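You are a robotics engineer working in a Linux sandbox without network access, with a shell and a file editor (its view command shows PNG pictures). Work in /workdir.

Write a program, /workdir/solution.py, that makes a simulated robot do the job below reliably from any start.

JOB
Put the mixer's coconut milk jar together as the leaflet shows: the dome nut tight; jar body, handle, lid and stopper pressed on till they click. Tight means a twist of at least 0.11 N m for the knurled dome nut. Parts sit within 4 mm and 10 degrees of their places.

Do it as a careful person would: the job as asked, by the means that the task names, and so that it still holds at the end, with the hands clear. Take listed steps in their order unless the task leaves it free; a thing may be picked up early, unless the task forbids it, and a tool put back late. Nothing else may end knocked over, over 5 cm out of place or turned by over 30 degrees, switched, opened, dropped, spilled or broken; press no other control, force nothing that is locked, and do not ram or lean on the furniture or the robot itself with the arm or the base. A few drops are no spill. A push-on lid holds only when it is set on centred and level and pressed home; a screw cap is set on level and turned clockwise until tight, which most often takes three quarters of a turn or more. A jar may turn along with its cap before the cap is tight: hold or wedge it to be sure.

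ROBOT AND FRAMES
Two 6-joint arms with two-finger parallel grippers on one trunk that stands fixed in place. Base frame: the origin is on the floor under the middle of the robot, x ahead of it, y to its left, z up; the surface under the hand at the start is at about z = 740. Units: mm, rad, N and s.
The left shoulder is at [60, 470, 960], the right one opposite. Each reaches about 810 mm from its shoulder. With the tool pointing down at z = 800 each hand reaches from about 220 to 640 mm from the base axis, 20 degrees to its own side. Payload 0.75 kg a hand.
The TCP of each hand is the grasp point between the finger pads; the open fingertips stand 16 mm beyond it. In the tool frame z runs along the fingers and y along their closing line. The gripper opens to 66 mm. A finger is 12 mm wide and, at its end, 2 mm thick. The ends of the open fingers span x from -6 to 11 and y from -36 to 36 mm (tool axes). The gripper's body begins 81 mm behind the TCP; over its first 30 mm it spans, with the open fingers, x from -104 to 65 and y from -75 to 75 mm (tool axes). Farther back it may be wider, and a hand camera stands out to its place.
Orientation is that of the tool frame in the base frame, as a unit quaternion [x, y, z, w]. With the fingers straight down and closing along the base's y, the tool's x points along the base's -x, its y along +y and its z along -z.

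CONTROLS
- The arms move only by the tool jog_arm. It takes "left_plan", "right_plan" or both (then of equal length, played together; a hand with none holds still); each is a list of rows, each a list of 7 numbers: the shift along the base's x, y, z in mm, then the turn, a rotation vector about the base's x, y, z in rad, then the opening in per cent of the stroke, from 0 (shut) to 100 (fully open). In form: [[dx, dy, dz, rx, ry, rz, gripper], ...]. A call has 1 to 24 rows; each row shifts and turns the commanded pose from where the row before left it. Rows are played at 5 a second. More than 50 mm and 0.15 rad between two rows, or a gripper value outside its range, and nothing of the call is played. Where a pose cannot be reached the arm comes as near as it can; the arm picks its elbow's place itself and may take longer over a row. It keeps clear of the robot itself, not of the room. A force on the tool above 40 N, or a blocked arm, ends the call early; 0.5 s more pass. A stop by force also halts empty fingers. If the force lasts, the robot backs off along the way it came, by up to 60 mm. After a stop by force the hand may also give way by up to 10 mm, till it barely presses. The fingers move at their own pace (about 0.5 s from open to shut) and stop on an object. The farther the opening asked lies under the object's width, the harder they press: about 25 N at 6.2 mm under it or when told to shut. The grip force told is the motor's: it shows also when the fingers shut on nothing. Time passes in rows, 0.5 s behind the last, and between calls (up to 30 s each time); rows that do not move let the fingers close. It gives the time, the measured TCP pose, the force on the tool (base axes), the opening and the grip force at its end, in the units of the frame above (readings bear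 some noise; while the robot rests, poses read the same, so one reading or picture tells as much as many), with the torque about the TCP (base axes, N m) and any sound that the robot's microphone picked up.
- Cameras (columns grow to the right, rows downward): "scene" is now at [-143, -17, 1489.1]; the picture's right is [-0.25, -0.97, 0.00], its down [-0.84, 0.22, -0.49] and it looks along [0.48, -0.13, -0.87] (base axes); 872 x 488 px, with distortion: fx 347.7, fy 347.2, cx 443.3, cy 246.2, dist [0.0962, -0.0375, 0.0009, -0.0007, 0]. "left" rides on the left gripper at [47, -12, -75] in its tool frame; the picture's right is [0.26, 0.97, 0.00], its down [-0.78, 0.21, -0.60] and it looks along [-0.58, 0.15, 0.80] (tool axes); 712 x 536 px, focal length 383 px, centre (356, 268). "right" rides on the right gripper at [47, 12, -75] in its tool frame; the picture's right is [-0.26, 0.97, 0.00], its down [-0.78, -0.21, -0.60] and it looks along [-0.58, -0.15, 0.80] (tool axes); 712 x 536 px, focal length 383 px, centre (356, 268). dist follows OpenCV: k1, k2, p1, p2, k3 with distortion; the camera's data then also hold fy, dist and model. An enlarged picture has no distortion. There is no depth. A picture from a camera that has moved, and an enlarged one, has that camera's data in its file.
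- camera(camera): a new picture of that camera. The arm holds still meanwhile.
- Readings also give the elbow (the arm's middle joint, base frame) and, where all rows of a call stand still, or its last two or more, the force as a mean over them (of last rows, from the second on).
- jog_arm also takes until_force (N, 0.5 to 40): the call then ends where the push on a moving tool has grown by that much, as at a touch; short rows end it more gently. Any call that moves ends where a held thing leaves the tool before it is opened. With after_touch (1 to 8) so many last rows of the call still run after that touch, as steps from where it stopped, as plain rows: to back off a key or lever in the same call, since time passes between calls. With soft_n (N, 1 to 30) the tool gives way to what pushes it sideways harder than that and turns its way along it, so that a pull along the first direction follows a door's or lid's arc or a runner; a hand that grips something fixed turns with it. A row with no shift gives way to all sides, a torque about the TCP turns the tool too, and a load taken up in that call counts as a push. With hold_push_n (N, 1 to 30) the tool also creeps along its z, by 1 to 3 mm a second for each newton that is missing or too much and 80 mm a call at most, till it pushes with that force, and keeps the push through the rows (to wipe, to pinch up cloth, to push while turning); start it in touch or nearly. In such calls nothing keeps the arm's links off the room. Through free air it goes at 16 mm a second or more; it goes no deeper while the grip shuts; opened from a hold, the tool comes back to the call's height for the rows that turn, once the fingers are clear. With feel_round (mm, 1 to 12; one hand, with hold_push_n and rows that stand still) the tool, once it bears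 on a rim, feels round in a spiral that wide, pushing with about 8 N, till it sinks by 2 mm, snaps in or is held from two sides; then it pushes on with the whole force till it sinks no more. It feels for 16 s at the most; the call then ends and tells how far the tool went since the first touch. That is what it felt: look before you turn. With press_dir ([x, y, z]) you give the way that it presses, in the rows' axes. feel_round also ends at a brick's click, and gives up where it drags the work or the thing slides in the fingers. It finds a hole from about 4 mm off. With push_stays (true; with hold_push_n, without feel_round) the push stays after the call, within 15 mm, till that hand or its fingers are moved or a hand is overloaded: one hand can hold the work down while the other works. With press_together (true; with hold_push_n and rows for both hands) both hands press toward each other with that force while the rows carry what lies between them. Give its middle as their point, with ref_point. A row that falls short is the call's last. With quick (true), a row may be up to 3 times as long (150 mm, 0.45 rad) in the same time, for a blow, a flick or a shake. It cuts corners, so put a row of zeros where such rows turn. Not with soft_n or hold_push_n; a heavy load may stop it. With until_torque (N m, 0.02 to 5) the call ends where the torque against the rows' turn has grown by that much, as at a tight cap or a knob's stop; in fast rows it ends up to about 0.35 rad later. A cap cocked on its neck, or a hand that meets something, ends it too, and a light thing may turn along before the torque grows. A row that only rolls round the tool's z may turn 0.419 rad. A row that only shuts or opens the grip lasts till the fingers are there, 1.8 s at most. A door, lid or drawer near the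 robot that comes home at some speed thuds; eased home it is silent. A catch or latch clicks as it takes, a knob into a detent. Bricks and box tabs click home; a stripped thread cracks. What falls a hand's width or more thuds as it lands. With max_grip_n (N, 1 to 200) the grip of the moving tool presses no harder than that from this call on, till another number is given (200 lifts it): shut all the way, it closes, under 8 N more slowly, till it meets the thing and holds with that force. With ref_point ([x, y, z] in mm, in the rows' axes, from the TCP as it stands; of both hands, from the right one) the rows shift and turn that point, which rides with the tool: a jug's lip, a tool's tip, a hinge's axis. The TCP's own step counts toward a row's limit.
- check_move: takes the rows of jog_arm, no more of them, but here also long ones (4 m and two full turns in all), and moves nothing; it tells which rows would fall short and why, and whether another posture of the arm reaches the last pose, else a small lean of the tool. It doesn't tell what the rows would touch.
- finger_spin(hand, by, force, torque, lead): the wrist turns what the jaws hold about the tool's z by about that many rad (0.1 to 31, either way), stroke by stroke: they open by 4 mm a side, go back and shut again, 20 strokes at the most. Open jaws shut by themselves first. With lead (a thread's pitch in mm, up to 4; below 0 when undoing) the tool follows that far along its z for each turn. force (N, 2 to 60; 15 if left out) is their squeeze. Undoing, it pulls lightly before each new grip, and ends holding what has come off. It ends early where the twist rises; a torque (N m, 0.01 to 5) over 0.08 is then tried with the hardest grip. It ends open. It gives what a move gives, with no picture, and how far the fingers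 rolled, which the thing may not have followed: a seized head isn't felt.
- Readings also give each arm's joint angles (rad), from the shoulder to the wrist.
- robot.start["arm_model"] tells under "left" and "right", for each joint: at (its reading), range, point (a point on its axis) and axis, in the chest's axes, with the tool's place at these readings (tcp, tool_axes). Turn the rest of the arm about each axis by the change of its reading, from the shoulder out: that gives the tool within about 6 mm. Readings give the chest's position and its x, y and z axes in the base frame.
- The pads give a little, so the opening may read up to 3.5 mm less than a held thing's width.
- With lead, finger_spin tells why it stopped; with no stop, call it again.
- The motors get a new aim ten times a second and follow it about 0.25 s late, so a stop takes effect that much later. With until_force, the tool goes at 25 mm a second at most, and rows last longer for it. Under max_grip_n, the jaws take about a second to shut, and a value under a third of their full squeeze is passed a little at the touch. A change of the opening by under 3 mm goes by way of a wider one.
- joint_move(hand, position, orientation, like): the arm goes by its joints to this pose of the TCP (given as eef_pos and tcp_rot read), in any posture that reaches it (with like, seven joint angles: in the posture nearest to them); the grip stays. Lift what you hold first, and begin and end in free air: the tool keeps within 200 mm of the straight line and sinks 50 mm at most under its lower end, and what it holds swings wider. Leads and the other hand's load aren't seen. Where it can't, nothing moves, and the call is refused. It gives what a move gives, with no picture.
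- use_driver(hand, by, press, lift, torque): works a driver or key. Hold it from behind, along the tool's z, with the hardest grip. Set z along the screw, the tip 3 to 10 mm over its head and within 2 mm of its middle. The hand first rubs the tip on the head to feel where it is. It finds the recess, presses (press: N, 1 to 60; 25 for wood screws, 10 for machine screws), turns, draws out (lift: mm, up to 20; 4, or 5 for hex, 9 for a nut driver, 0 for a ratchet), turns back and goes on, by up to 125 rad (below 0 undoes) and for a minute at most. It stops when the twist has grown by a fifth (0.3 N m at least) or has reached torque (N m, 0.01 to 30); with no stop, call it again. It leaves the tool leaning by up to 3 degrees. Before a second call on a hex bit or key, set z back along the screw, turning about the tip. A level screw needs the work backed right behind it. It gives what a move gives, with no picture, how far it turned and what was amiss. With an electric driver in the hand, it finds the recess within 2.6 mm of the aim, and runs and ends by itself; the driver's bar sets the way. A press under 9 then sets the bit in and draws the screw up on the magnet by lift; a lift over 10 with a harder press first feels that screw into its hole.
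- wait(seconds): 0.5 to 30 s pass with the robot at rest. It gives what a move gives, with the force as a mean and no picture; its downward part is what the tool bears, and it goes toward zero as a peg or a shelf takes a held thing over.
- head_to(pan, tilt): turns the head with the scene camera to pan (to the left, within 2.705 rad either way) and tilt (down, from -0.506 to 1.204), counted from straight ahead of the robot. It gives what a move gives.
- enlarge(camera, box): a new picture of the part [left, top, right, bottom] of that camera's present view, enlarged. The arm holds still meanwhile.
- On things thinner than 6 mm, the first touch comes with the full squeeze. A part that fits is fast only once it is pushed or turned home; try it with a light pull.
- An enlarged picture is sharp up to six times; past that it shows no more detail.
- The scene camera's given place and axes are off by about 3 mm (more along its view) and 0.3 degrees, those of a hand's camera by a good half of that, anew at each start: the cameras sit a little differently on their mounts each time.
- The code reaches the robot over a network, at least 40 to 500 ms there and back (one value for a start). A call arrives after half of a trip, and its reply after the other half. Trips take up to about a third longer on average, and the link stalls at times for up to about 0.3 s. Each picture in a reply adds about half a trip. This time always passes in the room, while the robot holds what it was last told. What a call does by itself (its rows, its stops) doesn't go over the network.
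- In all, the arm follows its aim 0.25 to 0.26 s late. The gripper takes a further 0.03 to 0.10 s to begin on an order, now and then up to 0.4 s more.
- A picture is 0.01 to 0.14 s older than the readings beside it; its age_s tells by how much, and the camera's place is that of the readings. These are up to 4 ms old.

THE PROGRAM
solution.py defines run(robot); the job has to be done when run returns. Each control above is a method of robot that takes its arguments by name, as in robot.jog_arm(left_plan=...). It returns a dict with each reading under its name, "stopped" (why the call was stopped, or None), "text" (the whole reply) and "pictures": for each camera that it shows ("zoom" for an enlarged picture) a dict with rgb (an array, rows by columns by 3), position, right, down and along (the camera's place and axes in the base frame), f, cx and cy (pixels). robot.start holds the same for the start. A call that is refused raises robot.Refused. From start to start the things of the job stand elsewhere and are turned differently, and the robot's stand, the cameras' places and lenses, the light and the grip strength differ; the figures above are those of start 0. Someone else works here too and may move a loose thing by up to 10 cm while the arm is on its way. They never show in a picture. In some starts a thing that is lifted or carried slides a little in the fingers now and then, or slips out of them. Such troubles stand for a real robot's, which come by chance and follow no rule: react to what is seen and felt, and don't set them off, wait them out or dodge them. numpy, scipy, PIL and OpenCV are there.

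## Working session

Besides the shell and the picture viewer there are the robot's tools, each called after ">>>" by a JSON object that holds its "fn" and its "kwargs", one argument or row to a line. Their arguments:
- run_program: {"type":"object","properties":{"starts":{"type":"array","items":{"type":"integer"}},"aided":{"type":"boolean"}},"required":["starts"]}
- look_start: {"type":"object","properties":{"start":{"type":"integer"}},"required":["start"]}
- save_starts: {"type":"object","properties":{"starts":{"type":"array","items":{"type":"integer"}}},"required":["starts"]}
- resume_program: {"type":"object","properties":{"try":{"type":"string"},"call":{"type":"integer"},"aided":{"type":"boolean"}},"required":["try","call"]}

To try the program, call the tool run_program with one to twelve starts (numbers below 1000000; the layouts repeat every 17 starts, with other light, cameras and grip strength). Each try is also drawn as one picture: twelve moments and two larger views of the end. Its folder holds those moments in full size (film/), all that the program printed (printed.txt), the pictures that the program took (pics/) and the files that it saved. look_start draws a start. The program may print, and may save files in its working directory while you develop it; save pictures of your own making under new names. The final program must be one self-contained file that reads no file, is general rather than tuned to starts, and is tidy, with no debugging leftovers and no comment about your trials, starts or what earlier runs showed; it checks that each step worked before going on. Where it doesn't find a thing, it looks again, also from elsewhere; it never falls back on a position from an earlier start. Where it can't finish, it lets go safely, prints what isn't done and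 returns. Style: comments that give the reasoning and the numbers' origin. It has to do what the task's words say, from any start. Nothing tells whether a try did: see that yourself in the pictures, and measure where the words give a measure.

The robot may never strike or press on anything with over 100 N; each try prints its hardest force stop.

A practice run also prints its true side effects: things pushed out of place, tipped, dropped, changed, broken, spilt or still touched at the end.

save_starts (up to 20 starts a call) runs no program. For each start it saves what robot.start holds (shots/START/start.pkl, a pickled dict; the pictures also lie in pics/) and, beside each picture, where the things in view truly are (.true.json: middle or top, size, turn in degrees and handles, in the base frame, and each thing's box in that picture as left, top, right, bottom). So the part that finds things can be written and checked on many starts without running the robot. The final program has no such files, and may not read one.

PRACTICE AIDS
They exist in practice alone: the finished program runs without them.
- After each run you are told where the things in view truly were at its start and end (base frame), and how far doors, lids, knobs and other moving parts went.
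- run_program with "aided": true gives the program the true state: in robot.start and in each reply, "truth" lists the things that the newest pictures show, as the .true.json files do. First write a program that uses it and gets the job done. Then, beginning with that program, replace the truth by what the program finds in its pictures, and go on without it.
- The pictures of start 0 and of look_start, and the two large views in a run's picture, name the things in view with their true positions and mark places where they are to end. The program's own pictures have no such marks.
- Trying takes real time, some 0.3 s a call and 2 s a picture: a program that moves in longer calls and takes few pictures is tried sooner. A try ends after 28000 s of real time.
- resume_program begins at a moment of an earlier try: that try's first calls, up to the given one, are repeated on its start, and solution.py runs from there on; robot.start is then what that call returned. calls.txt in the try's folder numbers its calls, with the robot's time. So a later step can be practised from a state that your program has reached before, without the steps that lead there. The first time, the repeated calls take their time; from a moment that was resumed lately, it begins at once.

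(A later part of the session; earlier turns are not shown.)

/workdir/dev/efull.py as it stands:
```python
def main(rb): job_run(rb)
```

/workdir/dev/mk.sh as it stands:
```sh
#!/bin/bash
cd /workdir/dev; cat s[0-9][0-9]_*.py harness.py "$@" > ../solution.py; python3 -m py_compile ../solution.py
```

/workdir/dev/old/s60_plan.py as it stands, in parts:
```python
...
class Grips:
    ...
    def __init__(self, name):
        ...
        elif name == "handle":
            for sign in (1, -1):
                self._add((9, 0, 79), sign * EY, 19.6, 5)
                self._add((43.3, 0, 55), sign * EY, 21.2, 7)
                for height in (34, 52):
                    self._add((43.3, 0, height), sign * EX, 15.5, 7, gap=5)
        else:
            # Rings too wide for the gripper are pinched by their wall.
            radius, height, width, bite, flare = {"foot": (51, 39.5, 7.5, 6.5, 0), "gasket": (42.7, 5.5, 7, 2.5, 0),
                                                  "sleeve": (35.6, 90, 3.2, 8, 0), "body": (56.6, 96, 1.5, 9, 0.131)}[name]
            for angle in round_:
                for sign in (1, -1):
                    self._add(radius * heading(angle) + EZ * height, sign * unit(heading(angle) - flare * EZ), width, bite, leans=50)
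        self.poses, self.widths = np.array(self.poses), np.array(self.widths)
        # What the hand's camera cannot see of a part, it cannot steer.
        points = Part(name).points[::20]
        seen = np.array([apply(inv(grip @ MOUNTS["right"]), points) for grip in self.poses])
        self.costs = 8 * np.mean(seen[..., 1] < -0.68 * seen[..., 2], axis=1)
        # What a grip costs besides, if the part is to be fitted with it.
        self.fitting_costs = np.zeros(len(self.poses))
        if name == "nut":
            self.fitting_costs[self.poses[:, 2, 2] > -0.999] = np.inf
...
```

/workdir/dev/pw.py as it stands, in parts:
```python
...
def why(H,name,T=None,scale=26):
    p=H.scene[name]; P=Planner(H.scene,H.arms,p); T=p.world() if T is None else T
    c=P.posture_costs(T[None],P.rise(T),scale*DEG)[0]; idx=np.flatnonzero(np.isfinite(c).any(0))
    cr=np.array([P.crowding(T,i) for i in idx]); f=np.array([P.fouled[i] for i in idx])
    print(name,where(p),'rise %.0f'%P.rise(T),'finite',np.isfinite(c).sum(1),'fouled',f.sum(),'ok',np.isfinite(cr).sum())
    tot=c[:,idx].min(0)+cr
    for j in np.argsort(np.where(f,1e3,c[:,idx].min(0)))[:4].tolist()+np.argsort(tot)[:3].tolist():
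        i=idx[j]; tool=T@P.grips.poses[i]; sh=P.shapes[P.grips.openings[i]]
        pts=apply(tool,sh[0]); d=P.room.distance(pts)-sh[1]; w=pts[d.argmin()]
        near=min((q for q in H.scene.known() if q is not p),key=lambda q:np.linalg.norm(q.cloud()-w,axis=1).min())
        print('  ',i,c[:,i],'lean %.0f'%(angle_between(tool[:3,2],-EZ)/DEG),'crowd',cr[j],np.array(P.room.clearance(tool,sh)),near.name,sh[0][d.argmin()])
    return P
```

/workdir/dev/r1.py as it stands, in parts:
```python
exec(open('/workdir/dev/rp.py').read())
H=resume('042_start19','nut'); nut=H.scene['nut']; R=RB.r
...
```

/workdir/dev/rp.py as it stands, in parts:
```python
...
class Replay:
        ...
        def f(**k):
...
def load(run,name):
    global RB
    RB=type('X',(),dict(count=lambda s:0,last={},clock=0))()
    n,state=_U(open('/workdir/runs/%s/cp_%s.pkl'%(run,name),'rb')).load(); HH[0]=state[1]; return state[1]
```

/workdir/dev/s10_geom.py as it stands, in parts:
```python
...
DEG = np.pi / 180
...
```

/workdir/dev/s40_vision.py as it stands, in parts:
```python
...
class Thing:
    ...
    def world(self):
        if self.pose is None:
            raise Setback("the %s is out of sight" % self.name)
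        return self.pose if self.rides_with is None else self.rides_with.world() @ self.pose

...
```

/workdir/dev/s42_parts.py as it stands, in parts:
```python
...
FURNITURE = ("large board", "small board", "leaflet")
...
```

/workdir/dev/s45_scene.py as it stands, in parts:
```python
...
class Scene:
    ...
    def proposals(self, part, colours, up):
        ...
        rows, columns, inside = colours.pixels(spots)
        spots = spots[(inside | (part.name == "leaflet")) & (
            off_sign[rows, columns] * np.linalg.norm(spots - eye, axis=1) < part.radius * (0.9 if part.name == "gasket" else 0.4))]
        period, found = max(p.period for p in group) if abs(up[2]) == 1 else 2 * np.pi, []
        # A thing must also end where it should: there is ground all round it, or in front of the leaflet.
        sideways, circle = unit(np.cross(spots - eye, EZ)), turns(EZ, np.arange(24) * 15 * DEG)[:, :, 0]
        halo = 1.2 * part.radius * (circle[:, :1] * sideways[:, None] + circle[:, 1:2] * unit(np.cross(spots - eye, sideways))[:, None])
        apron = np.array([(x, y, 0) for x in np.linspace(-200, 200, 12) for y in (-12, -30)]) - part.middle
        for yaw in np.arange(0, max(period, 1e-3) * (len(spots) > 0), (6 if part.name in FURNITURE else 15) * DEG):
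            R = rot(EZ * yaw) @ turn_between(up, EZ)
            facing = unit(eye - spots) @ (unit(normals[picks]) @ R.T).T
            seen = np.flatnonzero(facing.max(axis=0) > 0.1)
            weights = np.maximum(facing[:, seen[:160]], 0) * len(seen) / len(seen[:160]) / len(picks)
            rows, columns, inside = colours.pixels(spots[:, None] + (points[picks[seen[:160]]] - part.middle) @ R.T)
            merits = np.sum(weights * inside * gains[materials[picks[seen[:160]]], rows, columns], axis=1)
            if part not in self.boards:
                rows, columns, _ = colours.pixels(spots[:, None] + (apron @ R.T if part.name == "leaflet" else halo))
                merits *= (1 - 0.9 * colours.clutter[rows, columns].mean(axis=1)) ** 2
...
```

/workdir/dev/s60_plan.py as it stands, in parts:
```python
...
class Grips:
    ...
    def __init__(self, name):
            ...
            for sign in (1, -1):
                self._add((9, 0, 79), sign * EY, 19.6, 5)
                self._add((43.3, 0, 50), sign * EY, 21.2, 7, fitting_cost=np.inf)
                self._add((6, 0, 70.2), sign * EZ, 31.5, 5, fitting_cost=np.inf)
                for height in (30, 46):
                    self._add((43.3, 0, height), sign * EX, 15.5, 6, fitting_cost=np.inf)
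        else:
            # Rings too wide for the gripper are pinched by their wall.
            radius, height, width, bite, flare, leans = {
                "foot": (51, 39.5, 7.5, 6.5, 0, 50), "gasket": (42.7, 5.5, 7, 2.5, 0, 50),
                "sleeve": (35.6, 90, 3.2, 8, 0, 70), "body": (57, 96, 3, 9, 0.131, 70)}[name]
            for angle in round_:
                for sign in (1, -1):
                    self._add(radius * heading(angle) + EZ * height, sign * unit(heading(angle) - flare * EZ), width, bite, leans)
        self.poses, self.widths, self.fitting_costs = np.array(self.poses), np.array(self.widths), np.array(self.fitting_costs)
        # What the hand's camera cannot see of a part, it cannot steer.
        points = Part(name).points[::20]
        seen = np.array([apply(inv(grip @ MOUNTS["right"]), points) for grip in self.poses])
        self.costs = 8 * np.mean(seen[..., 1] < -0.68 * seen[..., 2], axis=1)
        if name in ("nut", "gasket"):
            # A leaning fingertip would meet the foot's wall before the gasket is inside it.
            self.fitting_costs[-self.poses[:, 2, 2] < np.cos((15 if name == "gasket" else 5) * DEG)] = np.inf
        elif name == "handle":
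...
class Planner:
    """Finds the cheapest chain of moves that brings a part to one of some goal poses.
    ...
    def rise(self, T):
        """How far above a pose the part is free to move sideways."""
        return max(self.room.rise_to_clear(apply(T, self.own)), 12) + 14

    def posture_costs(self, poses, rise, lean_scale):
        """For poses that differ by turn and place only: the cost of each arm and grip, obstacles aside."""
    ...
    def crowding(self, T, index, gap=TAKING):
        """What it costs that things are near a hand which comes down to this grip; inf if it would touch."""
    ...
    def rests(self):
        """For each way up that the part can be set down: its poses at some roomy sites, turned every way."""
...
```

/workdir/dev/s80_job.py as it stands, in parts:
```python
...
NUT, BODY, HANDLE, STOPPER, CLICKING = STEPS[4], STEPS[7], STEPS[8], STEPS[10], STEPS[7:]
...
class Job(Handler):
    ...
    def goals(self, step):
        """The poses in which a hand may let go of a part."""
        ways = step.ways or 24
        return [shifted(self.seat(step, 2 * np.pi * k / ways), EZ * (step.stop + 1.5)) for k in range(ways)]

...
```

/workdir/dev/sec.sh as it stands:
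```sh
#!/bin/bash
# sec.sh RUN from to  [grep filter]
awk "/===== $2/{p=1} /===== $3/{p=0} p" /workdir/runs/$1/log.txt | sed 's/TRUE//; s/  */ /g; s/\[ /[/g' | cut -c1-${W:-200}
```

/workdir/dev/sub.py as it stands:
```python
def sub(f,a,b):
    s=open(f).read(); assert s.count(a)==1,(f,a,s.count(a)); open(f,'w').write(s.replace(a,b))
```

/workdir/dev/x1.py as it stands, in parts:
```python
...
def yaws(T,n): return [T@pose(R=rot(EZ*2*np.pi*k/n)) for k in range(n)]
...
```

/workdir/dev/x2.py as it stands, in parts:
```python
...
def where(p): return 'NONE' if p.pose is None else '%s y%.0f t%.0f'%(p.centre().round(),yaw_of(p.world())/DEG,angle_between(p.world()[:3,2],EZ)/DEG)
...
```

```bash
cd /workdir/dev; cat > /tmp/t1.py <<'E'
exec(open('/workdir/dev/rp.py').read())
H=load('046_start37','body'); st=BODY; p=H.scene['body']
P=Planner(H.scene,H.arms,p); G=P.grips
lean=lambda T:np.degrees(np.arccos(np.clip(-(T@G.poses)[:,2,2],-1,1))).round()
def rep(name,T,scale):
    c=P.posture_costs(T[None],P.rise(T),scale*DEG)[0]
    for k in (0,1):
        idx=np.flatnonzero(c[k]<25); cr=np.array([P.crowding(T,i) for i in idx]); ok=idx[np.isfinite(cr)] if len(idx) else idx
        print(name,H.arms[k].name,'rise %.0f'%P.rise(T),len(idx),len(ok),sorted(set(lean(T)[ok])), 'fouled',sorted(set(lean(T)[[i for i in idx if P.fouled[i]]])) if len(idx) else '')
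rep('start',p.world(),26)
for T in H.goals(st): rep('goal',T,20)
F=P.rests(); print([f[::12,:3,3].round().tolist() for f in F])
for n in H.scene.parts: print(n,where(H.scene[n]),end='; ')
E
OMP_NUM_THREADS=1 python3 /tmp/t1.py; ls ../runs/046_start37/look167.jpg
```

```text
start right rise 271 0 0 [] fouled 
start left rise 271 21 0 [] fouled [np.float64(51.0), np.float64(52.0), np.float64(61.0), np.float64(62.0), np.float64(70.0), np.float64(71.0), np.float64(72.0)]
goal right rise 102 358 234 [np.float64(7.0), np.float64(12.0), np.float64(21.0), np.float64(31.0), np.float64(41.0)] fouled [np.float64(7.0), np.float64(12.0), np.float64(50.0), np.float64(60.0), np.float64(70.0)]
goal left rise 102 30 0 [] fouled [np.float64(50.0), np.float64(60.0), np.float64(70.0)]
goal right rise 102 358 232 [np.float64(7.0), np.float64(12.0), np.float64(21.0), np.float64(31.0), np.float64(41.0)] fouled [np.float64(7.0), np.float64(12.0), np.float64(50.0), np.float64(60.0), np.float64(70.0)]
goal left rise 102 30 0 [] fouled [np.float64(50.0), np.float64(60.0), np.float64(70.0)]
goal right rise 102 358 237 [np.float64(7.0), np.float64(12.0), np.float64(21.0), np.float64(31.0), np.float64(41.0)] fouled [np.float64(7.0), np.float64(12.0), np.float64(50.0), np.float64(60.0), np.float64(70.0)]
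goal left rise 102 30 0 [] fouled [np.float64(50.0), np.float64(60.0), np.float64(70.0)]
goal right rise 102 358 240 [np.float64(7.0), np.float64(12.0), np.float64(21.0), np.float64(31.0), np.float64(41.0)] fouled [np.float64(50.0), np.float64(60.0), np.float64(70.0)]
goal left rise 102 30 0 [] fouled [np.float64(50.0), np.float64(60.0), np.float64(70.0)]
[[[506.0, 84.0, 752.0], [566.0, -300.0, 752.0], [566.0, -348.0, 752.0], [566.0, -396.0, 752.0]]]
foot [ 445. -157.  779.] y144 t0; bush [ 444. -157.  777.] y-53 t1; four-armed beater [ 444. -157.  788.] y55 t1; spacer [ 444. -157.  795.] y38 t1; two-armed beater [ 444. -158.  803.] y-37 t0; nut [ 444. -157.  816.] y158 t1; gasket [ 445. -156.  773.] y174 t1; sleeve [ 444. -157.  818.] y-139 t1; body [609.  75. 802.] y153 t2; handle [385.   5. 763.] y100 t89; lid [467. 260. 767.] y65 t1; stopper [635. -67. 756.] y4 t0; small board [ 499. -345.  753.] y-95 t0; large board [502. 140. 788.] y-88 t0; leaflet [701. -88. 873.] y102 t0; ../runs/046_start37/look167.jpg
```

View /workdir/runs/046_start37/look167.jpg

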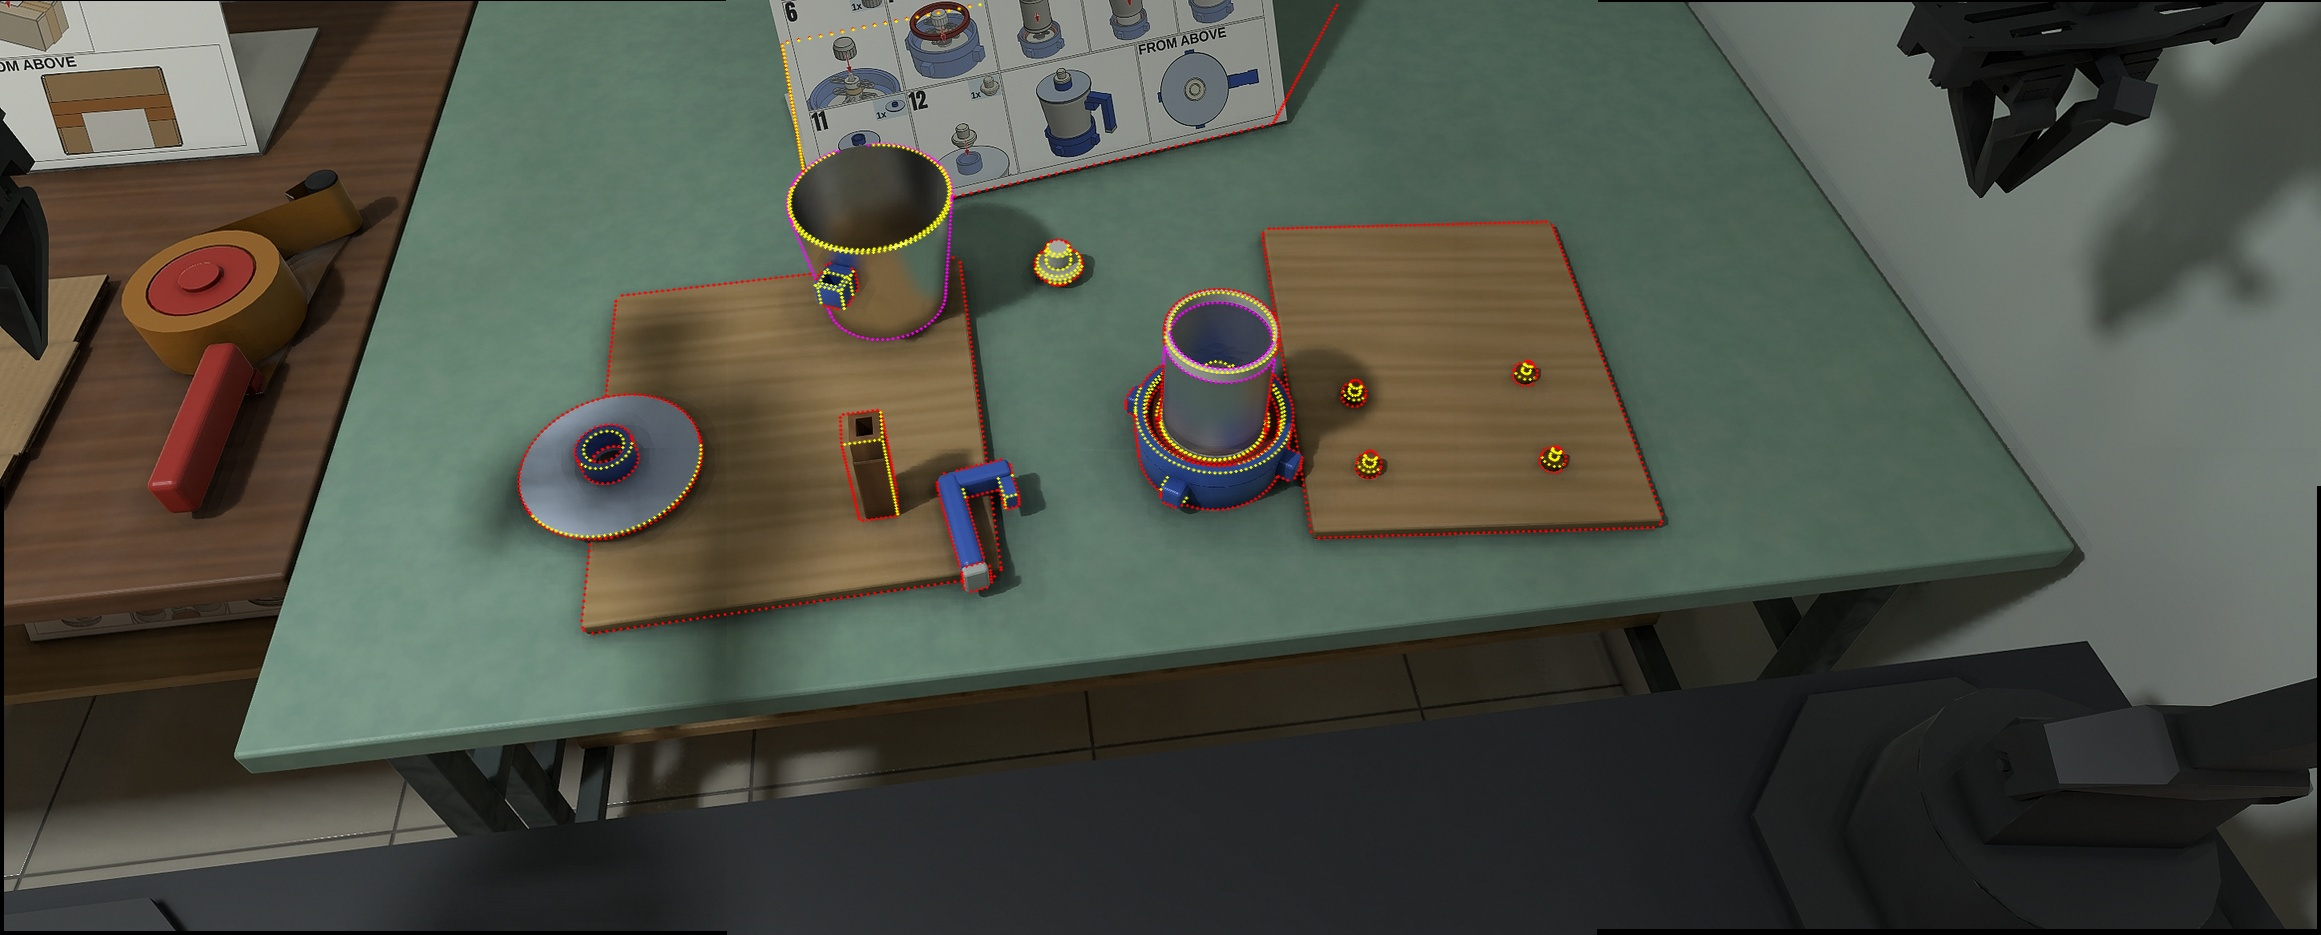

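```bash
cd /workdir/dev; python3 - <<'E'
from sub import sub
sub('s45_scene.py','''        for yaw in np.arange(0, max(period, 1e-3) * (len(spots) > 0), (6 if part.name in FURNITURE else 15) * DEG):
''','''        yaws = np.arange(0, max(period, 1e-3) * (len(spots) > 0), (6 if part.name in FURNITURE else 15) * DEG)
        # The leaflet leans away from its reader.
        for yaw in yaws[np.sin(yaws) < 0] if part.name == "leaflet" else yaws:
''')
sub('s60_plan.py','''            radius, height, width, bite, flare, leans = {
                "foot": (51, 39.5, 7.5, 6.5, 0, 50), "gasket": (42.7, 5.5, 7, 2.5, 0, 50),
                "sleeve": (35.6, 90, 3.2, 8, 0, 70), "body": (57, 96, 3, 9, 0.131, 70)}[name]
''','''            radius, height, width, bite, flare = {"foot": (51, 39.5, 7.5, 6.5, 0), "gasket": (42.7, 5.5, 7, 2.5, 0),
                                                  "sleeve": (35.6, 90, 3.2, 8, 0), "body": (57, 96, 3, 9, 0.131)}[name]
''')
sub('s60_plan.py','width, bite, leans)\n        self.poses, self.widths, self.fitting_costs = np','width, bite, leans=50)\n        self.poses, self.widths, self.fitting_costs = np')
E
./mk.sh x2.py efull.py; cat plv.py; python3 - <<'E'
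import pickle,numpy as np
for s in range(17,34):
    e,P=pickle.load(open('/workdir/dev/scn%d.pkl'%s,'rb')); T=P['leaflet']; print(s,None if T is None else round(np.degrees(np.arctan2(T[1,0],T[0,0]))),end='; ')
E
export OMP_NUM_THREADS=1; (RP=/tmp/rpa timeout 560 python3 pl.py 20 17 18 19 21 22 23 24 25 & RP=/tmp/rpb timeout 560 python3 pl.py 26 27 28 29 30 31 32 33; wait); cat /tmp/rpa/log.txt /tmp/rpb/log.txt > /tmp/plall.txt; grep -c PLAN /tmp/plall.txt; grep "####\|FAIL" /tmp/plall.txt | cut -c1-100
```

```text
import re
for f in ('pl17.txt','pl26.txt'):
    seen=set()
    for l in open(f):
        l=l.rstrip()
        if l.startswith('####'): seen=set(); print('\n'+l[5:],end=' ')
        elif 'FAIL' in l: print('\n   ',l,end='')
        elif 'PLAN' in l:
            n=l.split()[1]; c=float(re.search(r'cost (\S+)',l).group(1))
            if n in seen: continue
            seen.add(n); M=re.findall(r'\((\w) \d+ (\d+>\d+) \[(.*?)\]( AIR)?',l)
            if n=='foot': print('->',M[-1][2],end=' ')
            elif c>10 and n!='gasket' or c>18: print('|',n[:4],' '.join(a+b+d for a,b,_,d in M),end=' ')
        elif 'over' in l and int(l.split()[3])>0: print('| over',l.split()[1:4],end=' ')
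17 -102; 18 -87; 19 -87; 20 None; 21 None; 22 -95; 23 -90; 24 -92; 25 -92; 26 -98; 27 -78; 28 -89; 29 -87; 30 -87; 31 None; 32 -79; 33 -102; 226
#### start 20 edge 290.0 foot [ 424. -128.  779.] y1 t0
#### start 17 edge 242.0 foot [450. -67. 779.] y77 t0
#### start 18 edge 242.0 foot [477. -47. 779.] y91 t0
#### start 19 edge 244.0 foot [364. -83. 779.] y74 t0
#### start 21 edge 292.0 foot [ 446. -120.  779.] y-3 t0
#### start 22 edge 242.0 foot [ 420. -103.  779.] y-1 t0
#### start 23 edge 242.0 foot [ 352. -229.  779.] y20 t0
#### start 24 edge 242.0 foot [ 473. -151.  779.] y12 t0
#### start 25 edge 242.0 foot [ 370. -125.  779.] y81 t0
#### start 26 edge 242.0 foot [441. -68. 779.] y88 t0
#### start 27 edge 286.0 foot [ 587. -206.  779.] y80 t0
#### start 28 edge 248.0 foot [475. -80. 779.] y88 t0
#### start 29 edge 242.0 foot [ 481. -115.  779.] y86 t0
#### start 30 edge 242.0 foot [ 374. -136.  779.] y36 t0
#### start 31 edge 242.0 foot [ 471. -182.  779.] y80 t0
#### start 32 edge 288.0 foot [ 539. -102.  779.] y60 t0
#### start 33 edge 246.0 foot [ 534. -189.  779.] y-4 t0
```

```bash
cd /workdir/dev; cp /tmp/rpa/log.txt pl17.txt; cp /tmp/rpb/log.txt pl26.txt; python3 plv.py | cut -c1-230
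```

```text
start 20 edge 290.0 foot [ 424. -128.  779.] y1 t0 ->  375. -132. | slee l30>30 | body l40>41 | hand l0>45 AIR r45>0 | lid l40>40 | stop r40>40 
start 17 edge 242.0 foot [450. -67. 779.] y77 t0 ->  399. -120. | slee l30>30 | body l31>31 | hand l40>55 AIR r45>0 | lid l40>40 
start 18 edge 242.0 foot [477. -47. 779.] y91 t0 -> 375. -24. | nut r30>30 r0>0 | hand l20>65 AIR r45>0 | stop r49>70 | over ['stopper', 'right', '10'] 
start 19 edge 244.0 foot [364. -83. 779.] y74 t0 -> 329. -36. | nut r50>40 r0>0 | hand l19>19 l59>0 | stop r30>30 
start 21 edge 292.0 foot [ 446. -120.  779.] y-3 t0 -> 377. -84. | nut r20>20 r0>0 | body l21>21 | hand r40>20 | lid l30>30 | stop r50>50 
start 22 edge 242.0 foot [ 420. -103.  779.] y-1 t0 -> 327. -36. | hand l58>0 
start 23 edge 242.0 foot [ 352. -229.  779.] y20 t0 ->  327. -168. | slee l26>30 | hand l20>65 AIR r45>0 | lid l40>40 | stop r10>9 l41>28 r33>20 
start 24 edge 242.0 foot [ 473. -151.  779.] y12 t0 ->  327. -156. | nut r50>40 r0>0 r50>40 r0>0 | slee l25>30 | hand l1>45 AIR r45>0 | lid l40>40 
start 25 edge 242.0 foot [ 370. -125.  779.] y81 t0 -> 327. -48. | body l22>21 | hand r20>20 r10>35 AIR l45>0 
start 26 edge 242.0 foot [441. -68. 779.] y88 t0 -> 327. -36. | hand l0>45 AIR r45>0 
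start 27 edge 286.0 foot [ 587. -206.  779.] y80 t0 ->  371. -180. | slee l7>10 r20>20 | body r21>21 | hand l30>30 l10>35 AIR r45>0 | lid l41>50 
start 28 edge 248.0 foot [475. -80. 779.] y88 t0 ->  453. -156. | slee l5>0 r0>0 | body l7>7 r7>7 | hand l27>40 l10>35 AIR r45>0 | lid l8>10 r0>0 | stop r10>9 l31>38 r32>20 
start 29 edge 242.0 foot [ 481. -115.  779.] y86 t0 -> 327. -60. | hand l9>35 AIR r45>0 | stop r30>30 
start 30 edge 242.0 foot [ 374. -136.  779.] y36 t0 | slee l30>30 | body r31>31 | lid l27>40 
start 31 edge 242.0 foot [ 471. -182.  779.] y80 t0 ->  411. -132. | slee l1>0 r0>0 | hand r39>20 | lid l27>40 
start 32 edge 288.0 foot [ 539. -102.  779.] y60 t0 ->  481. -132. | slee l30>30 r0>0 | body l13>12 r41>41 | hand l23>35 AIR r45>0 | lid l50>50 | stop l30>30 r10>10 | over ['stopper', 'right', '10'] 
start 33 edge 246.0 foot [ 534. -189.  779.] y-4 t0 ->  451. -120. | slee l20>20 r0>0 | body r31>31 | hand l10>35 AIR r45>0 | lid l32>40 
```

>>> {"fn": "run_program", "kwargs": {
  "starts": [40,41,42,43,44,45],
  "aided": true
}}

```text
start 40: the simulator could not run this start; take another

start 41: the simulator could not run this start; take another

start 42: the simulator could not run this start; take another

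start 43: the simulator could not run this start; take another

start 44: the simulator could not run this start; take another

start 45: the simulator could not run this start; take another
```

```bash
cd /workdir; ls runs | tail -3; python3 -m py_compile solution.py && echo compiled; wc -c solution.py; free -m | head -2; ps aux --sort=-%mem | head -4 | cut -c1-150
```

```text
046_start37
046_start38
046_start39
compiled
130393 solution.py
               total        used        free      shared  buff/cache   available
Mem:            3984         348        3596          13         259        3636
USER       PID %CPU %MEM    VSZ   RSS TTY      STAT START   TIME COMMAND
root         1  0.7  0.2  59576 11112 ?        S<Ll 00:51   0:09 /process_api --firecracker-init --addr 0.0.0.0:2024 --max-ws-buffer-size 32768 --bloc
agent     1157  0.0  0.1   5792  4736 ?        Ss   00:53   0:00 bash /dev/fd/3
```

>>> {"fn": "run_program", "kwargs": {
  "starts": [46],
  "aided": true
}}

```text
start 46: the program ran to its end; ended at 1137 s after 688 calls; force stops 0; side effects: none; picture: runs/048_start46/film.png
truly, at the start (base frame, mm): jar foot middle [479.0, -115.0, 779.0], turned -93.0 degrees; black seal bush middle [354.0, -330.0, 763.0], turned -92.0 degrees; four-armed beater middle [350.0, -460.0, 763.0], turned -92.0 degrees; brass spacer middle [419.0, -332.0, 763.0], turned -92.0 degrees; two-armed beater middle [430.0, -463.0, 763.0], turned -92.0 degrees; red gasket middle [481.0, -560.0, 751.0], turned -90.0 degrees; filter sleeve middle [608.0, 250.0, 797.0], turned 176.0 degrees; knurled dome nut middle [349.0, -214.0, 750.0], turned -84.0 degrees; jar body middle [555.0, 81.0, 804.0], turned 20.0 degrees; jar handle middle [310.0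, 167.0, 763.0], turned 14.0 degrees; milk jar lid middle [462.0, 335.0, 762.0], turned 77.0 degrees; white stopper middle [611.0, -70.0, 756.0], turned 99.0 degrees; jar parts board middle [439.0, 158.0, 788.0], turned -88.0 degrees; beater parts board middle [452.0, -408.0, 753.0], turned -92.0 degrees
truly, at the end (base frame, mm): jar foot middle [327.0, -93.0, 779.0], turned 128.0 degrees; red gasket middle [327.0, -94.0, 774.0], turned -17.0 degrees; filter sleeve middle [327.0, -93.0, 819.0], turned 115.0 degrees; knurled dome nut middle [327.0, -93.0, 817.0], turned 132.0 degrees; jar body middle [513.0, 134.0, 798.0], turned 42.0 degrees; jar handle middle [310.0, 167.0, 763.0], turned 14.0 degrees; milk jar lid middle [462.0, 335.0, 762.0], turned 77.0 degrees; white stopper middle [611.0, -70.0, 756.0], turned 99.0 degrees; jar parts board middle [439.0, 158.0, 788.0], turned -88.0 degrees; beater parts board middle [451.0, -409.0, 753.0], turned -92.0 degrees; red tape gun middle [571.0, 569.0, 769.0], turned 0.0 degrees
truly, parts that move: brown carton right bottom flap turns from 90 (shut) to 0 (open) degrees: -0 at the start, -0 to -0 on the way, -0 at the end; brown carton right top flap turns from 90 (shut) to 0 (open) degrees: -0 at the start, -0 to -0 on the way, -0 at the end; brown carton back top flap turns from 90 (shut) to 0 (open) degrees: 0 at the start, 0 to 0 on the way, 0 at the end; brown carton right wall turns from 90 (shut) to 0 (open) degrees: 2 at the start, 2 to 2 on the way, 2 at the end
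bush four spac two- nut gask the left arm cannot reach that far
the sleeve catches on its way down
slee the left arm was stopped: stopped in row 8 (left hand): the held thing left the tool; the commanded pose is now the measured one
the body is not where it was
the body is not where it was
the body is not where it was
EXC RuntimeError('dev abort')
```

```bash
cd /workdir; W=230 dev/sec.sh 048_start46 gasket sleeve | grep "off\|PLAN" | sed 's/r foot.*| ga/ga/' | cut -c1-170;  W=230 dev/sec.sh 048_start46 sleeve body | sed 's/r foot.*| sl/sl/' | grep -v "SURVEY\|cp " | cut -c1-190 | head -60
```

```text
 PLAN gasket 3.2s cost 10.1 (r 511 9>0 [323. -90.])
 L83 #359 r 2.2mm 0.5d | foot 0.55/290 0.3mm 0.0d | gasket 0.87/298 0.1mm 0.8d off [0.9 2.5 45.5] rot [-0.4 0.3 0. ] gasket [330, -90, 819] y-16.0 t1
 L84 #362 r 0.6mm 0.2d | foot 0.72/162 0.3mm 0.4d | gasket 0.86/287 0.2mm 0.7d off [1.6 0.7 24.4] rot [-0.1 0.3 0. ] gasket [331, -92, 799] y-16.0 t1
 L85 #366 r 0.1mm 0.1d | foot 0.74/161 0.2mm 0.2d | gasket 0.84/287 0.1mm 0.4d off [0.4 0.4 23.8] rot [-0.1 0.8 -0. ] gasket [330, -92, 799] y-16.0 t0
 L86 #369 r 0.3mm 0.1d | foot 0.79/149 0.5mm 0.1d | gasket 0.85/270 0.6mm 0.6d off [1.2 -0.6 14.2] rot [0.3 -0.4 0. ] gasket [331, -93, 788] y-17.0 t1
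 L87 #376 r 1.8mm 0.6d | foot 0.54/737 2.3mm 0.2d | gasket 0.75/409 1.1mm 1.1d off [0.2 -0.9 -0.7] rot [0.3 0.2 -0. ] gasket [326, -93, 774] y-18.0 t0
===== sleeve #376 t552
 L88 #379 l 5.2mm 3.0d | sleeve 0.55/148 2.6mm 8.0d 
 INSPECT L89 #382 4s sleeve [605. 257. 797.] y-6 t15 -> [605. 256. 795.] y-6 t16 ['0.51 t16', '0.20 t177', '0.14 t4', '0.09 t94'] sleeve [608, 250, 797] y176.0 t15
 PLAN sleeve 5.2s cost 9.4 (l 414 4>20 [320. -90.])
 L90 #385 l 3.6mm 0.5d | sleeve 0.90/521 0.9mm 9.3d 
 L91 #387 l 0.8mm 0.1d | sleeve 0.80/201 0.9mm 3.3d 
 L92 #391 l 1.8mm 0.9d | sleeve 0.74/210 1.9mm 6.6d 
SETBACK #391 the left arm cannot reach that far @ ['fit_part', 'put_on', 'fetch', 'take', 'aim', 'line', 'joints_for']
RECOVER #391
===== sleeve #401 t595
 L94 #403 l 1.5mm 0.5d | sleeve 0.59/149 2.5mm 0.3d 
 INSPECT L95 #406 5s sleeve [606. 254. 794.] y162 t15 -> [606. 255. 793.] y163 t16 ['0.51 t16', '0.15 t5', '0.14 t9', '0.15 t178'] sleeve [608, 250, 797] y176.0 t15
 PLAN sleeve 6.4s cost 9.5 (l 73 14>20 [320. -91.])
 L96 #410 l 0.7mm 0.3d | sleeve 0.83/518 3.3mm 2.6d 
 L97 #412 l 2.6mm 0.6d | sleeve 0.86/157 3.2mm 2.7d 
 L98 #416 l 0.4mm 0.1d | sleeve 0.65/187 0.9mm 2.0d 
 L99 #424 l 2.3mm 0.3d | sleeve 0.61/498 4.1mm 3.2d 
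 TOOK w2.5 q [0.33 0.91 0.77 0.27 1.4 2.77] inhand [1.1 -3.9 -2.6 3. 0.5 0.5] [608. 256. 820.] y-174 t13 sleeve [610, 251, 822] y176.0 t13
 INSERT q [1.09 0.75 0.94 0.32 1.21 2.47]
 L100 #428 l 0.8mm 0.2d | foot 0.56/280 0.6mm 0.0d | sleeve 0.38/502 1.3mm 1.0d off [-3.1 2.6 44.7] rot [0.6 -0.2 -0. ] sleeve [316, -97, 863] y119.0 t1
 L101 #432 l 0.4mm 0.1d | foot 0.56/274 0.8mm 0.0d | sleeve 0.38/499 1.0mm 0.7d off [-0.9 1.6 38.7] rot [-0. 0.4 0. ] sleeve [320, -98, 858] y119.0 t1
 L102 #436 l 0.4mm 0.1d | foot 0.57/273 1.0mm 0.0d | sleeve 0.39/506 0.2mm 0.2d off [-0.4 0.5 37.5] rot [-0.4 0.3 -0. ] sleeve [322, -99, 857] y119.0 t1
 L103 #440 l 0.6mm 0.1d | foot 0.60/265 1.6mm 0.0d | sleeve 0.40/487 1.0mm 0.7d off [-1. 1.3 34.5] rot [-0.1 -0.5 0. ] sleeve [322, -100, 854] y119.0 t1
 L104 #444 l 0.2mm 0.1d | foot 0.60/259 0.6mm 0.1d | sleeve 0.39/479 1.3mm 0.9d off [-2.5 3.6 38.2] rot [1.4 0.2 -0. ] sleeve [322, -99, 857] y119.0 t0
 L105 #448 l 0.2mm 0.1d | foot 0.63/294 0.5mm 0.0d | sleeve 0.43/520 1.2mm 0.9d off [-0.8 0.2 39. ] rot [-0.7 -0. -0. ] sleeve [324, -101, 859] y119.0 t1
 L106 #452 l 0.5mm 0.0d | foot 0.63/267 1.3mm 0.1d | sleeve 0.40/495 1.5mm 1.1d off [0.4 -1.3 34.9] rot [-0. 0.1 0. ] sleeve [327, -105, 854] y119.0 t1
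 L107 #456 l 0.1mm 0.0d | foot 0.61/262 0.5mm 0.0d | sleeve 0.43/485 0.1mm 0.2d off [0. 0.9 36.2] rot [0.5 0.2 -0. ] sleeve [327, -103, 857] y119.0 t1
 L108 #463 l 0.4mm 0.0d | foot 0.63/278 1.1mm 0.0d | sleeve 0.40/507 0.3mm 0.2d off [0.2 -0.9 36.5] rot [-0.2 0.5 0. ] sleeve [329, -104, 856] y119.0 t2
 L109 #467 l 0.2mm 0.0d | foot 0.66/263 0.7mm 0.0d | sleeve 0.39/499 0.5mm 0.4d off [1.3 -0.7 36.5] rot [-0.1 0.2 0. ] sleeve [331, -104, 856] y119.0 t2
 L110 #471 l 0.2mm 0.0d | foot 0.67/256 0.7mm 0.1d | sleeve 0.41/490 1.8mm 1.0d off [1.3 -0.8 34.4] rot [0.1 0.1 0. ] sleeve [331, -104, 854] y120.0 t2
 L111 #475 l 0.2mm 0.0d | foot 0.65/272 0.6mm 0.0d | sleeve 0.41/505 0.7mm 0.5d off [-2.2 1.4 39.7] rot [0. -0.6 0. ] sleeve [327, -102, 860] y119.0 t2
 L112 #479 l 0.2mm 0.1d | foot 0.66/294 0.5mm 0.1d | sleeve 0.45/517 1.3mm 0.9d off [-3.2 0.2 34.5] rot [-1.3 -0.4 -0. ] sleeve [326, -102, 855] y119.0 t2
 L113 #483 l 0.3mm 0.0d | foot 0.64/264 0.5mm 0.1d | sleeve 0.42/487 0.2mm 0.2d off [-1.7 2.7 34.7] rot [0.2 0.3 0. ] sleeve [330, -100, 855] y120.0 t0
 L114 #488 l 0.4mm 0.1d | foot 0.66/269 1.0mm 0.1d | sleeve 0.41/492 0.1mm 0.3d off [-0.7 1.3 35.2] rot [0.1 0.1 0. ] sleeve [331, -101, 855] y120.0 t1
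 L115 #493 l 0.1mm 0.0d | foot 0.65/252 0.4mm 0.1d | sleeve 0.42/478 1.1mm 0.8d off [-1.4 4. 34.8] rot [1.1 0.5 -0. ] sleeve [331, -99, 855] y120.0 t0
 L116 #497 l 0.2mm 0.1d | foot 0.67/255 0.8mm 0.0d | sleeve 0.39/489 1.1mm 0.7d off [-0.7 2. 34.7] rot [0.1 0.6 0. ] sleeve [333, -101, 855] y120.0 t2
 L117 #501 l 0.0mm 0.0d | foot 0.68/261 0.2mm 0.1d | sleeve 0.38/493 1.4mm 0.9d off [-0.5 1.2 37. ] rot [0.8 0.9 0. ] sleeve [333, -103, 857] y120.0 t2
 L118 #506 l 0.1mm 0.0d | foot 0.66/266 0.2mm 0.1d | sleeve 0.38/508 0.6mm 0.5d off [-0.6 -3.2 37.4] rot [0.5 0. -0. ] sleeve [332, -106, 858] y120.0 t3
 L119 #510 l 0.2mm 0.0d | foot 0.66/252 0.4mm 0.0d | sleeve 0.38/504 0.2mm 0.2d off [0.3 -6.8 35.5] rot [-0.9 -0.1 -0. ] sleeve [334, -108, 856] y121.0 t4
 L120 #514 l 0.3mm 0.1d | foot 0.68/271 0.9mm 0.0d | sleeve 0.35/501 0.2mm 0.1d off [-0.1 0.1 39.7] rot [0. 0.1 0. ] sleeve [333, -103, 860] y121.0 t3
 L121 #518 l 0.1mm 0.0d | foot 0.70/257 0.2mm 0.0d | sleeve 0.39/489 1.0mm 0.6d off [5.4 3.1 40.7] rot [-0.3 -0.5 0. ] sleeve [338, -99, 861] y121.0 t3
 L122 #523 l 0.1mm 0.0d | foot 0.71/258 0.3mm 0.0d | sleeve 0.41/493 1.1mm 0.8d off [4.8 1.9 41.8] rot [-1. -0.6 -0. ] sleeve [337, -99, 862] y121.0 t3
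 L123 #527 l 0.2mm 0.0d | foot 0.72/258 0.5mm 0.0d | sleeve 0.36/490 0.6mm 0.5d off [4.3 0.4 35. ] rot [-1.3 -0.4 -0. ] sleeve [337, -101, 855] y121.0 t3
 L124 #531 l 0.2mm 0.0d | foot 0.65/267 0.8mm 0.0d | sleeve 0.41/498 1.0mm 0.7d off [-1.9 1.3 38.5] rot [0.6 -0.1 -0. ] sleeve [331, -102, 858] y120.0 t1
 L125 #536 l 0.2mm 0.0d | foot 0.66/267 0.3mm 0.0d | sleeve 0.42/510 0.3mm 0.3d off [-4. -4.5 37.2] rot [0.4 -0.2 -0. ] sleeve [329, -107, 857] y120.0 t2
 L126 #540 l 0.3mm 0.0d | foot 0.67/260 0.8mm 0.1d | sleeve 0.37/506 1.1mm 0.8d off [-4.2 -5.3 35.1] rot [-0.2 0.1 -0. ] sleeve [331, -107, 855] y120.0 t3
 L127 #544 l 0.3mm 0.1d | foot 0.72/258 0.9mm 0.1d | sleeve 0.39/491 1.6mm 1.1d off [4.5 0.6 41.5] rot [-0.7 -1.1 0. ] sleeve [337, -100, 862] y120.0 t3
 L128 #549 l 0.4mm 0.1d | foot 0.69/265 1.0mm 0.0d | sleeve 0.39/499 0.2mm 0.3d off [6.3 -3.3 40.4] rot [0.1 -0.1 0. ] sleeve [338, -106, 860] y121.0 t2
 L129 #553 l 0.1mm 0.0d | foot 0.66/263 0.1mm 0.0d | sleeve 0.36/506 0.3mm 0.2d off [3.8 -4.8 41.4] rot [-0.3 0.4 0. ] sleeve [336, -107, 861] y120.0 t2
 L130 #557 l 0.3mm 0.1d | foot 0.65/273 1.0mm 0.0d | sleeve 0.41/504 0.7mm 0.6d off [8.7 -6.6 34.7] rot [-1.1 -0.5 -0. ] sleeve [339, -108, 855] y121.0 t2
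 L131 #561 l 0.4mm 0.1d | foot 0.66/265 1.4mm 0.0d | sleeve 0.42/502 2.0mm 1.4d off [-1.6 1.1 40.9] rot [1.1 0.3 -0. ] sleeve [331, -103, 861] y120.0 t1
 L132 #565 l 0.1mm 0.0d | foot 0.61/272 0.1mm 0.1d | sleeve 0.41/504 0.8mm 0.7d off [-4.5 2.9 42.9] rot [-0.6 -0.2 -0. ] sleeve [327, -100, 863] y120.0 t2
 L133 #569 l 0.1mm 0.0d | foot 0.71/294 0.4mm 0.0d | sleeve 0.43/516 0.7mm 0.6d off [-2.2 1.7 34.5] rot [-1.2 -0.5 -0. ] sleeve [328, -100, 855] y121.0 t2
SETBACK #569 the sleeve catches on its way down @ ['fit_part', 'put_on', 'insert']
RECOVER #569
===== sleeve #577 t893
 PLAN sleeve 8.0s cost 8.2 (l 73 2>20 [324. -94.])
 INSERT q [1.08 0.77 0.89 0.35 1.23 2.42]
 L135 #581 l 4.1mm 1.3d | foot 0.58/292 1.6mm 0.1d | sleeve 0.32/503 0.9mm 0.3d off [-7.5 -15.2 55.4] rot [-2.3 -0. -0. ] sleeve [317, -108, 862] y115.0 t4
 L136 #585 l 0.9mm 0.2d | foot 0.74/291 0.6mm 0.0d | sleeve 0.53/514 4.1mm 2.6d off [0.3 -1. 32. ] rot [-1.9 0.9 -0. ] sleeve [327, -94, 851] y115.0 t1
```

```bash
cd /workdir; W=250 dev/sec.sh 048_start46 body handle | grep -v "cp \|PLAN handle" | head -50
```

```text
===== body #614 t971
 L143 #616 l 1.0mm 0.5d | foot 0.93/21 0.6mm 0.6d | body 0.72/105 6.0mm 3.1d 
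 TURN body 15
 INSPECT L144 #619 5s body [554. 79. 798.] y6 t3 -> [555. 84. 803.] y21 t2 ['0.61 t2', '0.22 t176', '0.16 t177', '0.14 t105'] r body [555, 81, 804] y20.0 t0
 PLAN body 3.2s cost 13.6 (l 160 11>12 [325. -91.])
 L145 #622 l 0.2mm 0.0d | body 0.89/152 2.5mm 2.2d 
 L146 #624 l 0.4mm 0.1d | body 0.79/25 1.2mm 0.8d 
 L147 #627 l 0.1mm 0.0d | body 0.78/31 0.2mm 0.9d 
 L148 #632 l 1.1mm 0.4d | body 0.33/293 2.4mm 1.2d 
 L149 #635 l 1.2mm 0.3d | body 0.74/295 1.4mm 2.7d 
 TOOK w7.3 q [0.55 0.83 0.89 0.27 1.38 1.12] inhand [7. 0.9 6.3 0.6 4.1 -4.5] [552. 80. 821.] y24 t4 r body [554, 78, 822] y22.0 t4
 #636 STOP stopped in row 8 (left hand): the held thing left the tool; the commanded pose is now the measured one
SETBACK #637 the left arm was stopped: stopped in row 8 (left hand): the held thing left the tool; the commanded pose is now the measured one @ ['fit_part', 'put_on', 'fetch', 'travel', 'follow', 'play']
RECOVER #637
SURVEY L150 #644 foot [324. -91. 779.] y129 t0; body NONE; handle [307. 169. 764.] y13 t88; lid [460. 338. 762.] y-8 t9; stoppe [608. -67. 756.] y0 t0; small [449. -406. 753.] y-92 t0; large [437. 160. 788.] y-88 t0; leafle [768. -171. 873.] y-86 t0
===== body #644 t1014
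 L151 #646 r 1.9mm 0.7d | foot 0.99/30 0.9mm 0.4d 
 INSPECT L152 #647 7s body NONE -> [764. 494. 793.] y-105 t0 ['0.38 t1', '0.39 t2', '0.35 t1', '0.33 t2'] r body [513, 134, 798] y42.0 t83
 L153 #650 l 0.1mm 0.1d | body 0.02/116 0.2mm 0.0d 
 INSPECT L154 #653 4s body [765. 494. 793.] y-105 t0 -> NONE ['0.17 t99', '0.14 t174', '0.13 t171', '0.11 t174'] r body [513, 134, 798] y42.0 t83
SETBACK #653 the body is not where it was @ ['fit_part', 'put_on', 'fetch', 'inspect']
RECOVER #653
SURVEY L155 #660 foot [324. -92. 779.] y128 t0; body NONE; handle [307. 169. 763.] y13 t89; lid [459. 338. 762.] y-8 t9; stoppe [608. -67. 756.] y0 t0; small [449. -407. 753.] y-92 t0; large [436. 160. 788.] y-88 t0; leafle [769. -171. 873.] y-86 t0
===== body #660 t1054
 L156 #662 r 2.0mm 0.6d | foot 0.99/29 0.6mm 0.3d 
 INSPECT L157 #663 8s body NONE -> [750. 489. 793.] y-88 t0 ['0.38 t1', '0.38 t1', '0.34 t2', '0.36 t2'] r body [513, 134, 798] y42.0 t83
 L158 #666 l 0.3mm 0.3d | body 0.02/117 0.1mm 0.0d 
 INSPECT L159 #669 4s body [750. 489. 793.] y-88 t0 -> NONE ['0.27 t114', '0.13 t97', '0.13 t100', '0.11 t7'] r body [513, 134, 798] y42.0 t83
SETBACK #669 the body is not where it was @ ['fit_part', 'put_on', 'fetch', 'inspect']
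RECOVER #669
SURVEY L160 #676 foot [324. -92. 779.] y129 t0; body NONE; handle [307. 169. 763.] y13 t89; lid [459. 338. 762.] y-6 t9; stoppe [608. -68. 756.] y0 t0; small [449. -407. 753.] y-92 t0; large [436. 159. 788.] y-88 t0; leafle [769. -171. 872.] y-86 t0
===== body #676 t1093
 L161 #678 r 2.0mm 0.6d | foot 0.99/28 0.4mm 0.4d 
 INSPECT L162 #679 7s body NONE -> NONE ['0.31 t1', '0.30 t1', '0.29 t1', '0.46 t98'] r body [513, 134, 798] y42.0 t83
 L163 #681 r 0.2mm 0.2d | foot 0.96/98 0.2mm 0.7d 
 INSPECT L164 #682 7s body NONE -> [499. 185. 805.] y-29 t0 ['0.46 t0', '0.34 t4', '0.24 t1', '0.21 t0'] r body [513, 134, 798] y42.0 t83
 L165 #685 l 0.9mm 0.7d | foot 0.97/63 0.3mm 0.4d | body 0.04/124 0.5mm 0.0d 
 INSPECT L166 #688 7s body [498. 185. 805.] y-29 t0 -> NONE ['0.11 t4', '0.12 t176', '0.11 t100', '0.11 t95'] r body [513, 134, 798] y42.0 t83
SETBACK #688 the body is not where it was @ ['fit_part', 'put_on', 'fetch', 'inspect']
END t1135 calls 688 cpu 508 mem 438 catches []
Traceback (most recent call last):
 File "solution.py", line 2312, in run
 try: main(RB)
 ~~~~^^^^
 File "solution.py", line 2407, in main
 def main(rb): job_run(rb)
 ~~~~~~~^^^^
 File "solution.py", line 2257, in run
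 stage()
 ~~~~~^^
```

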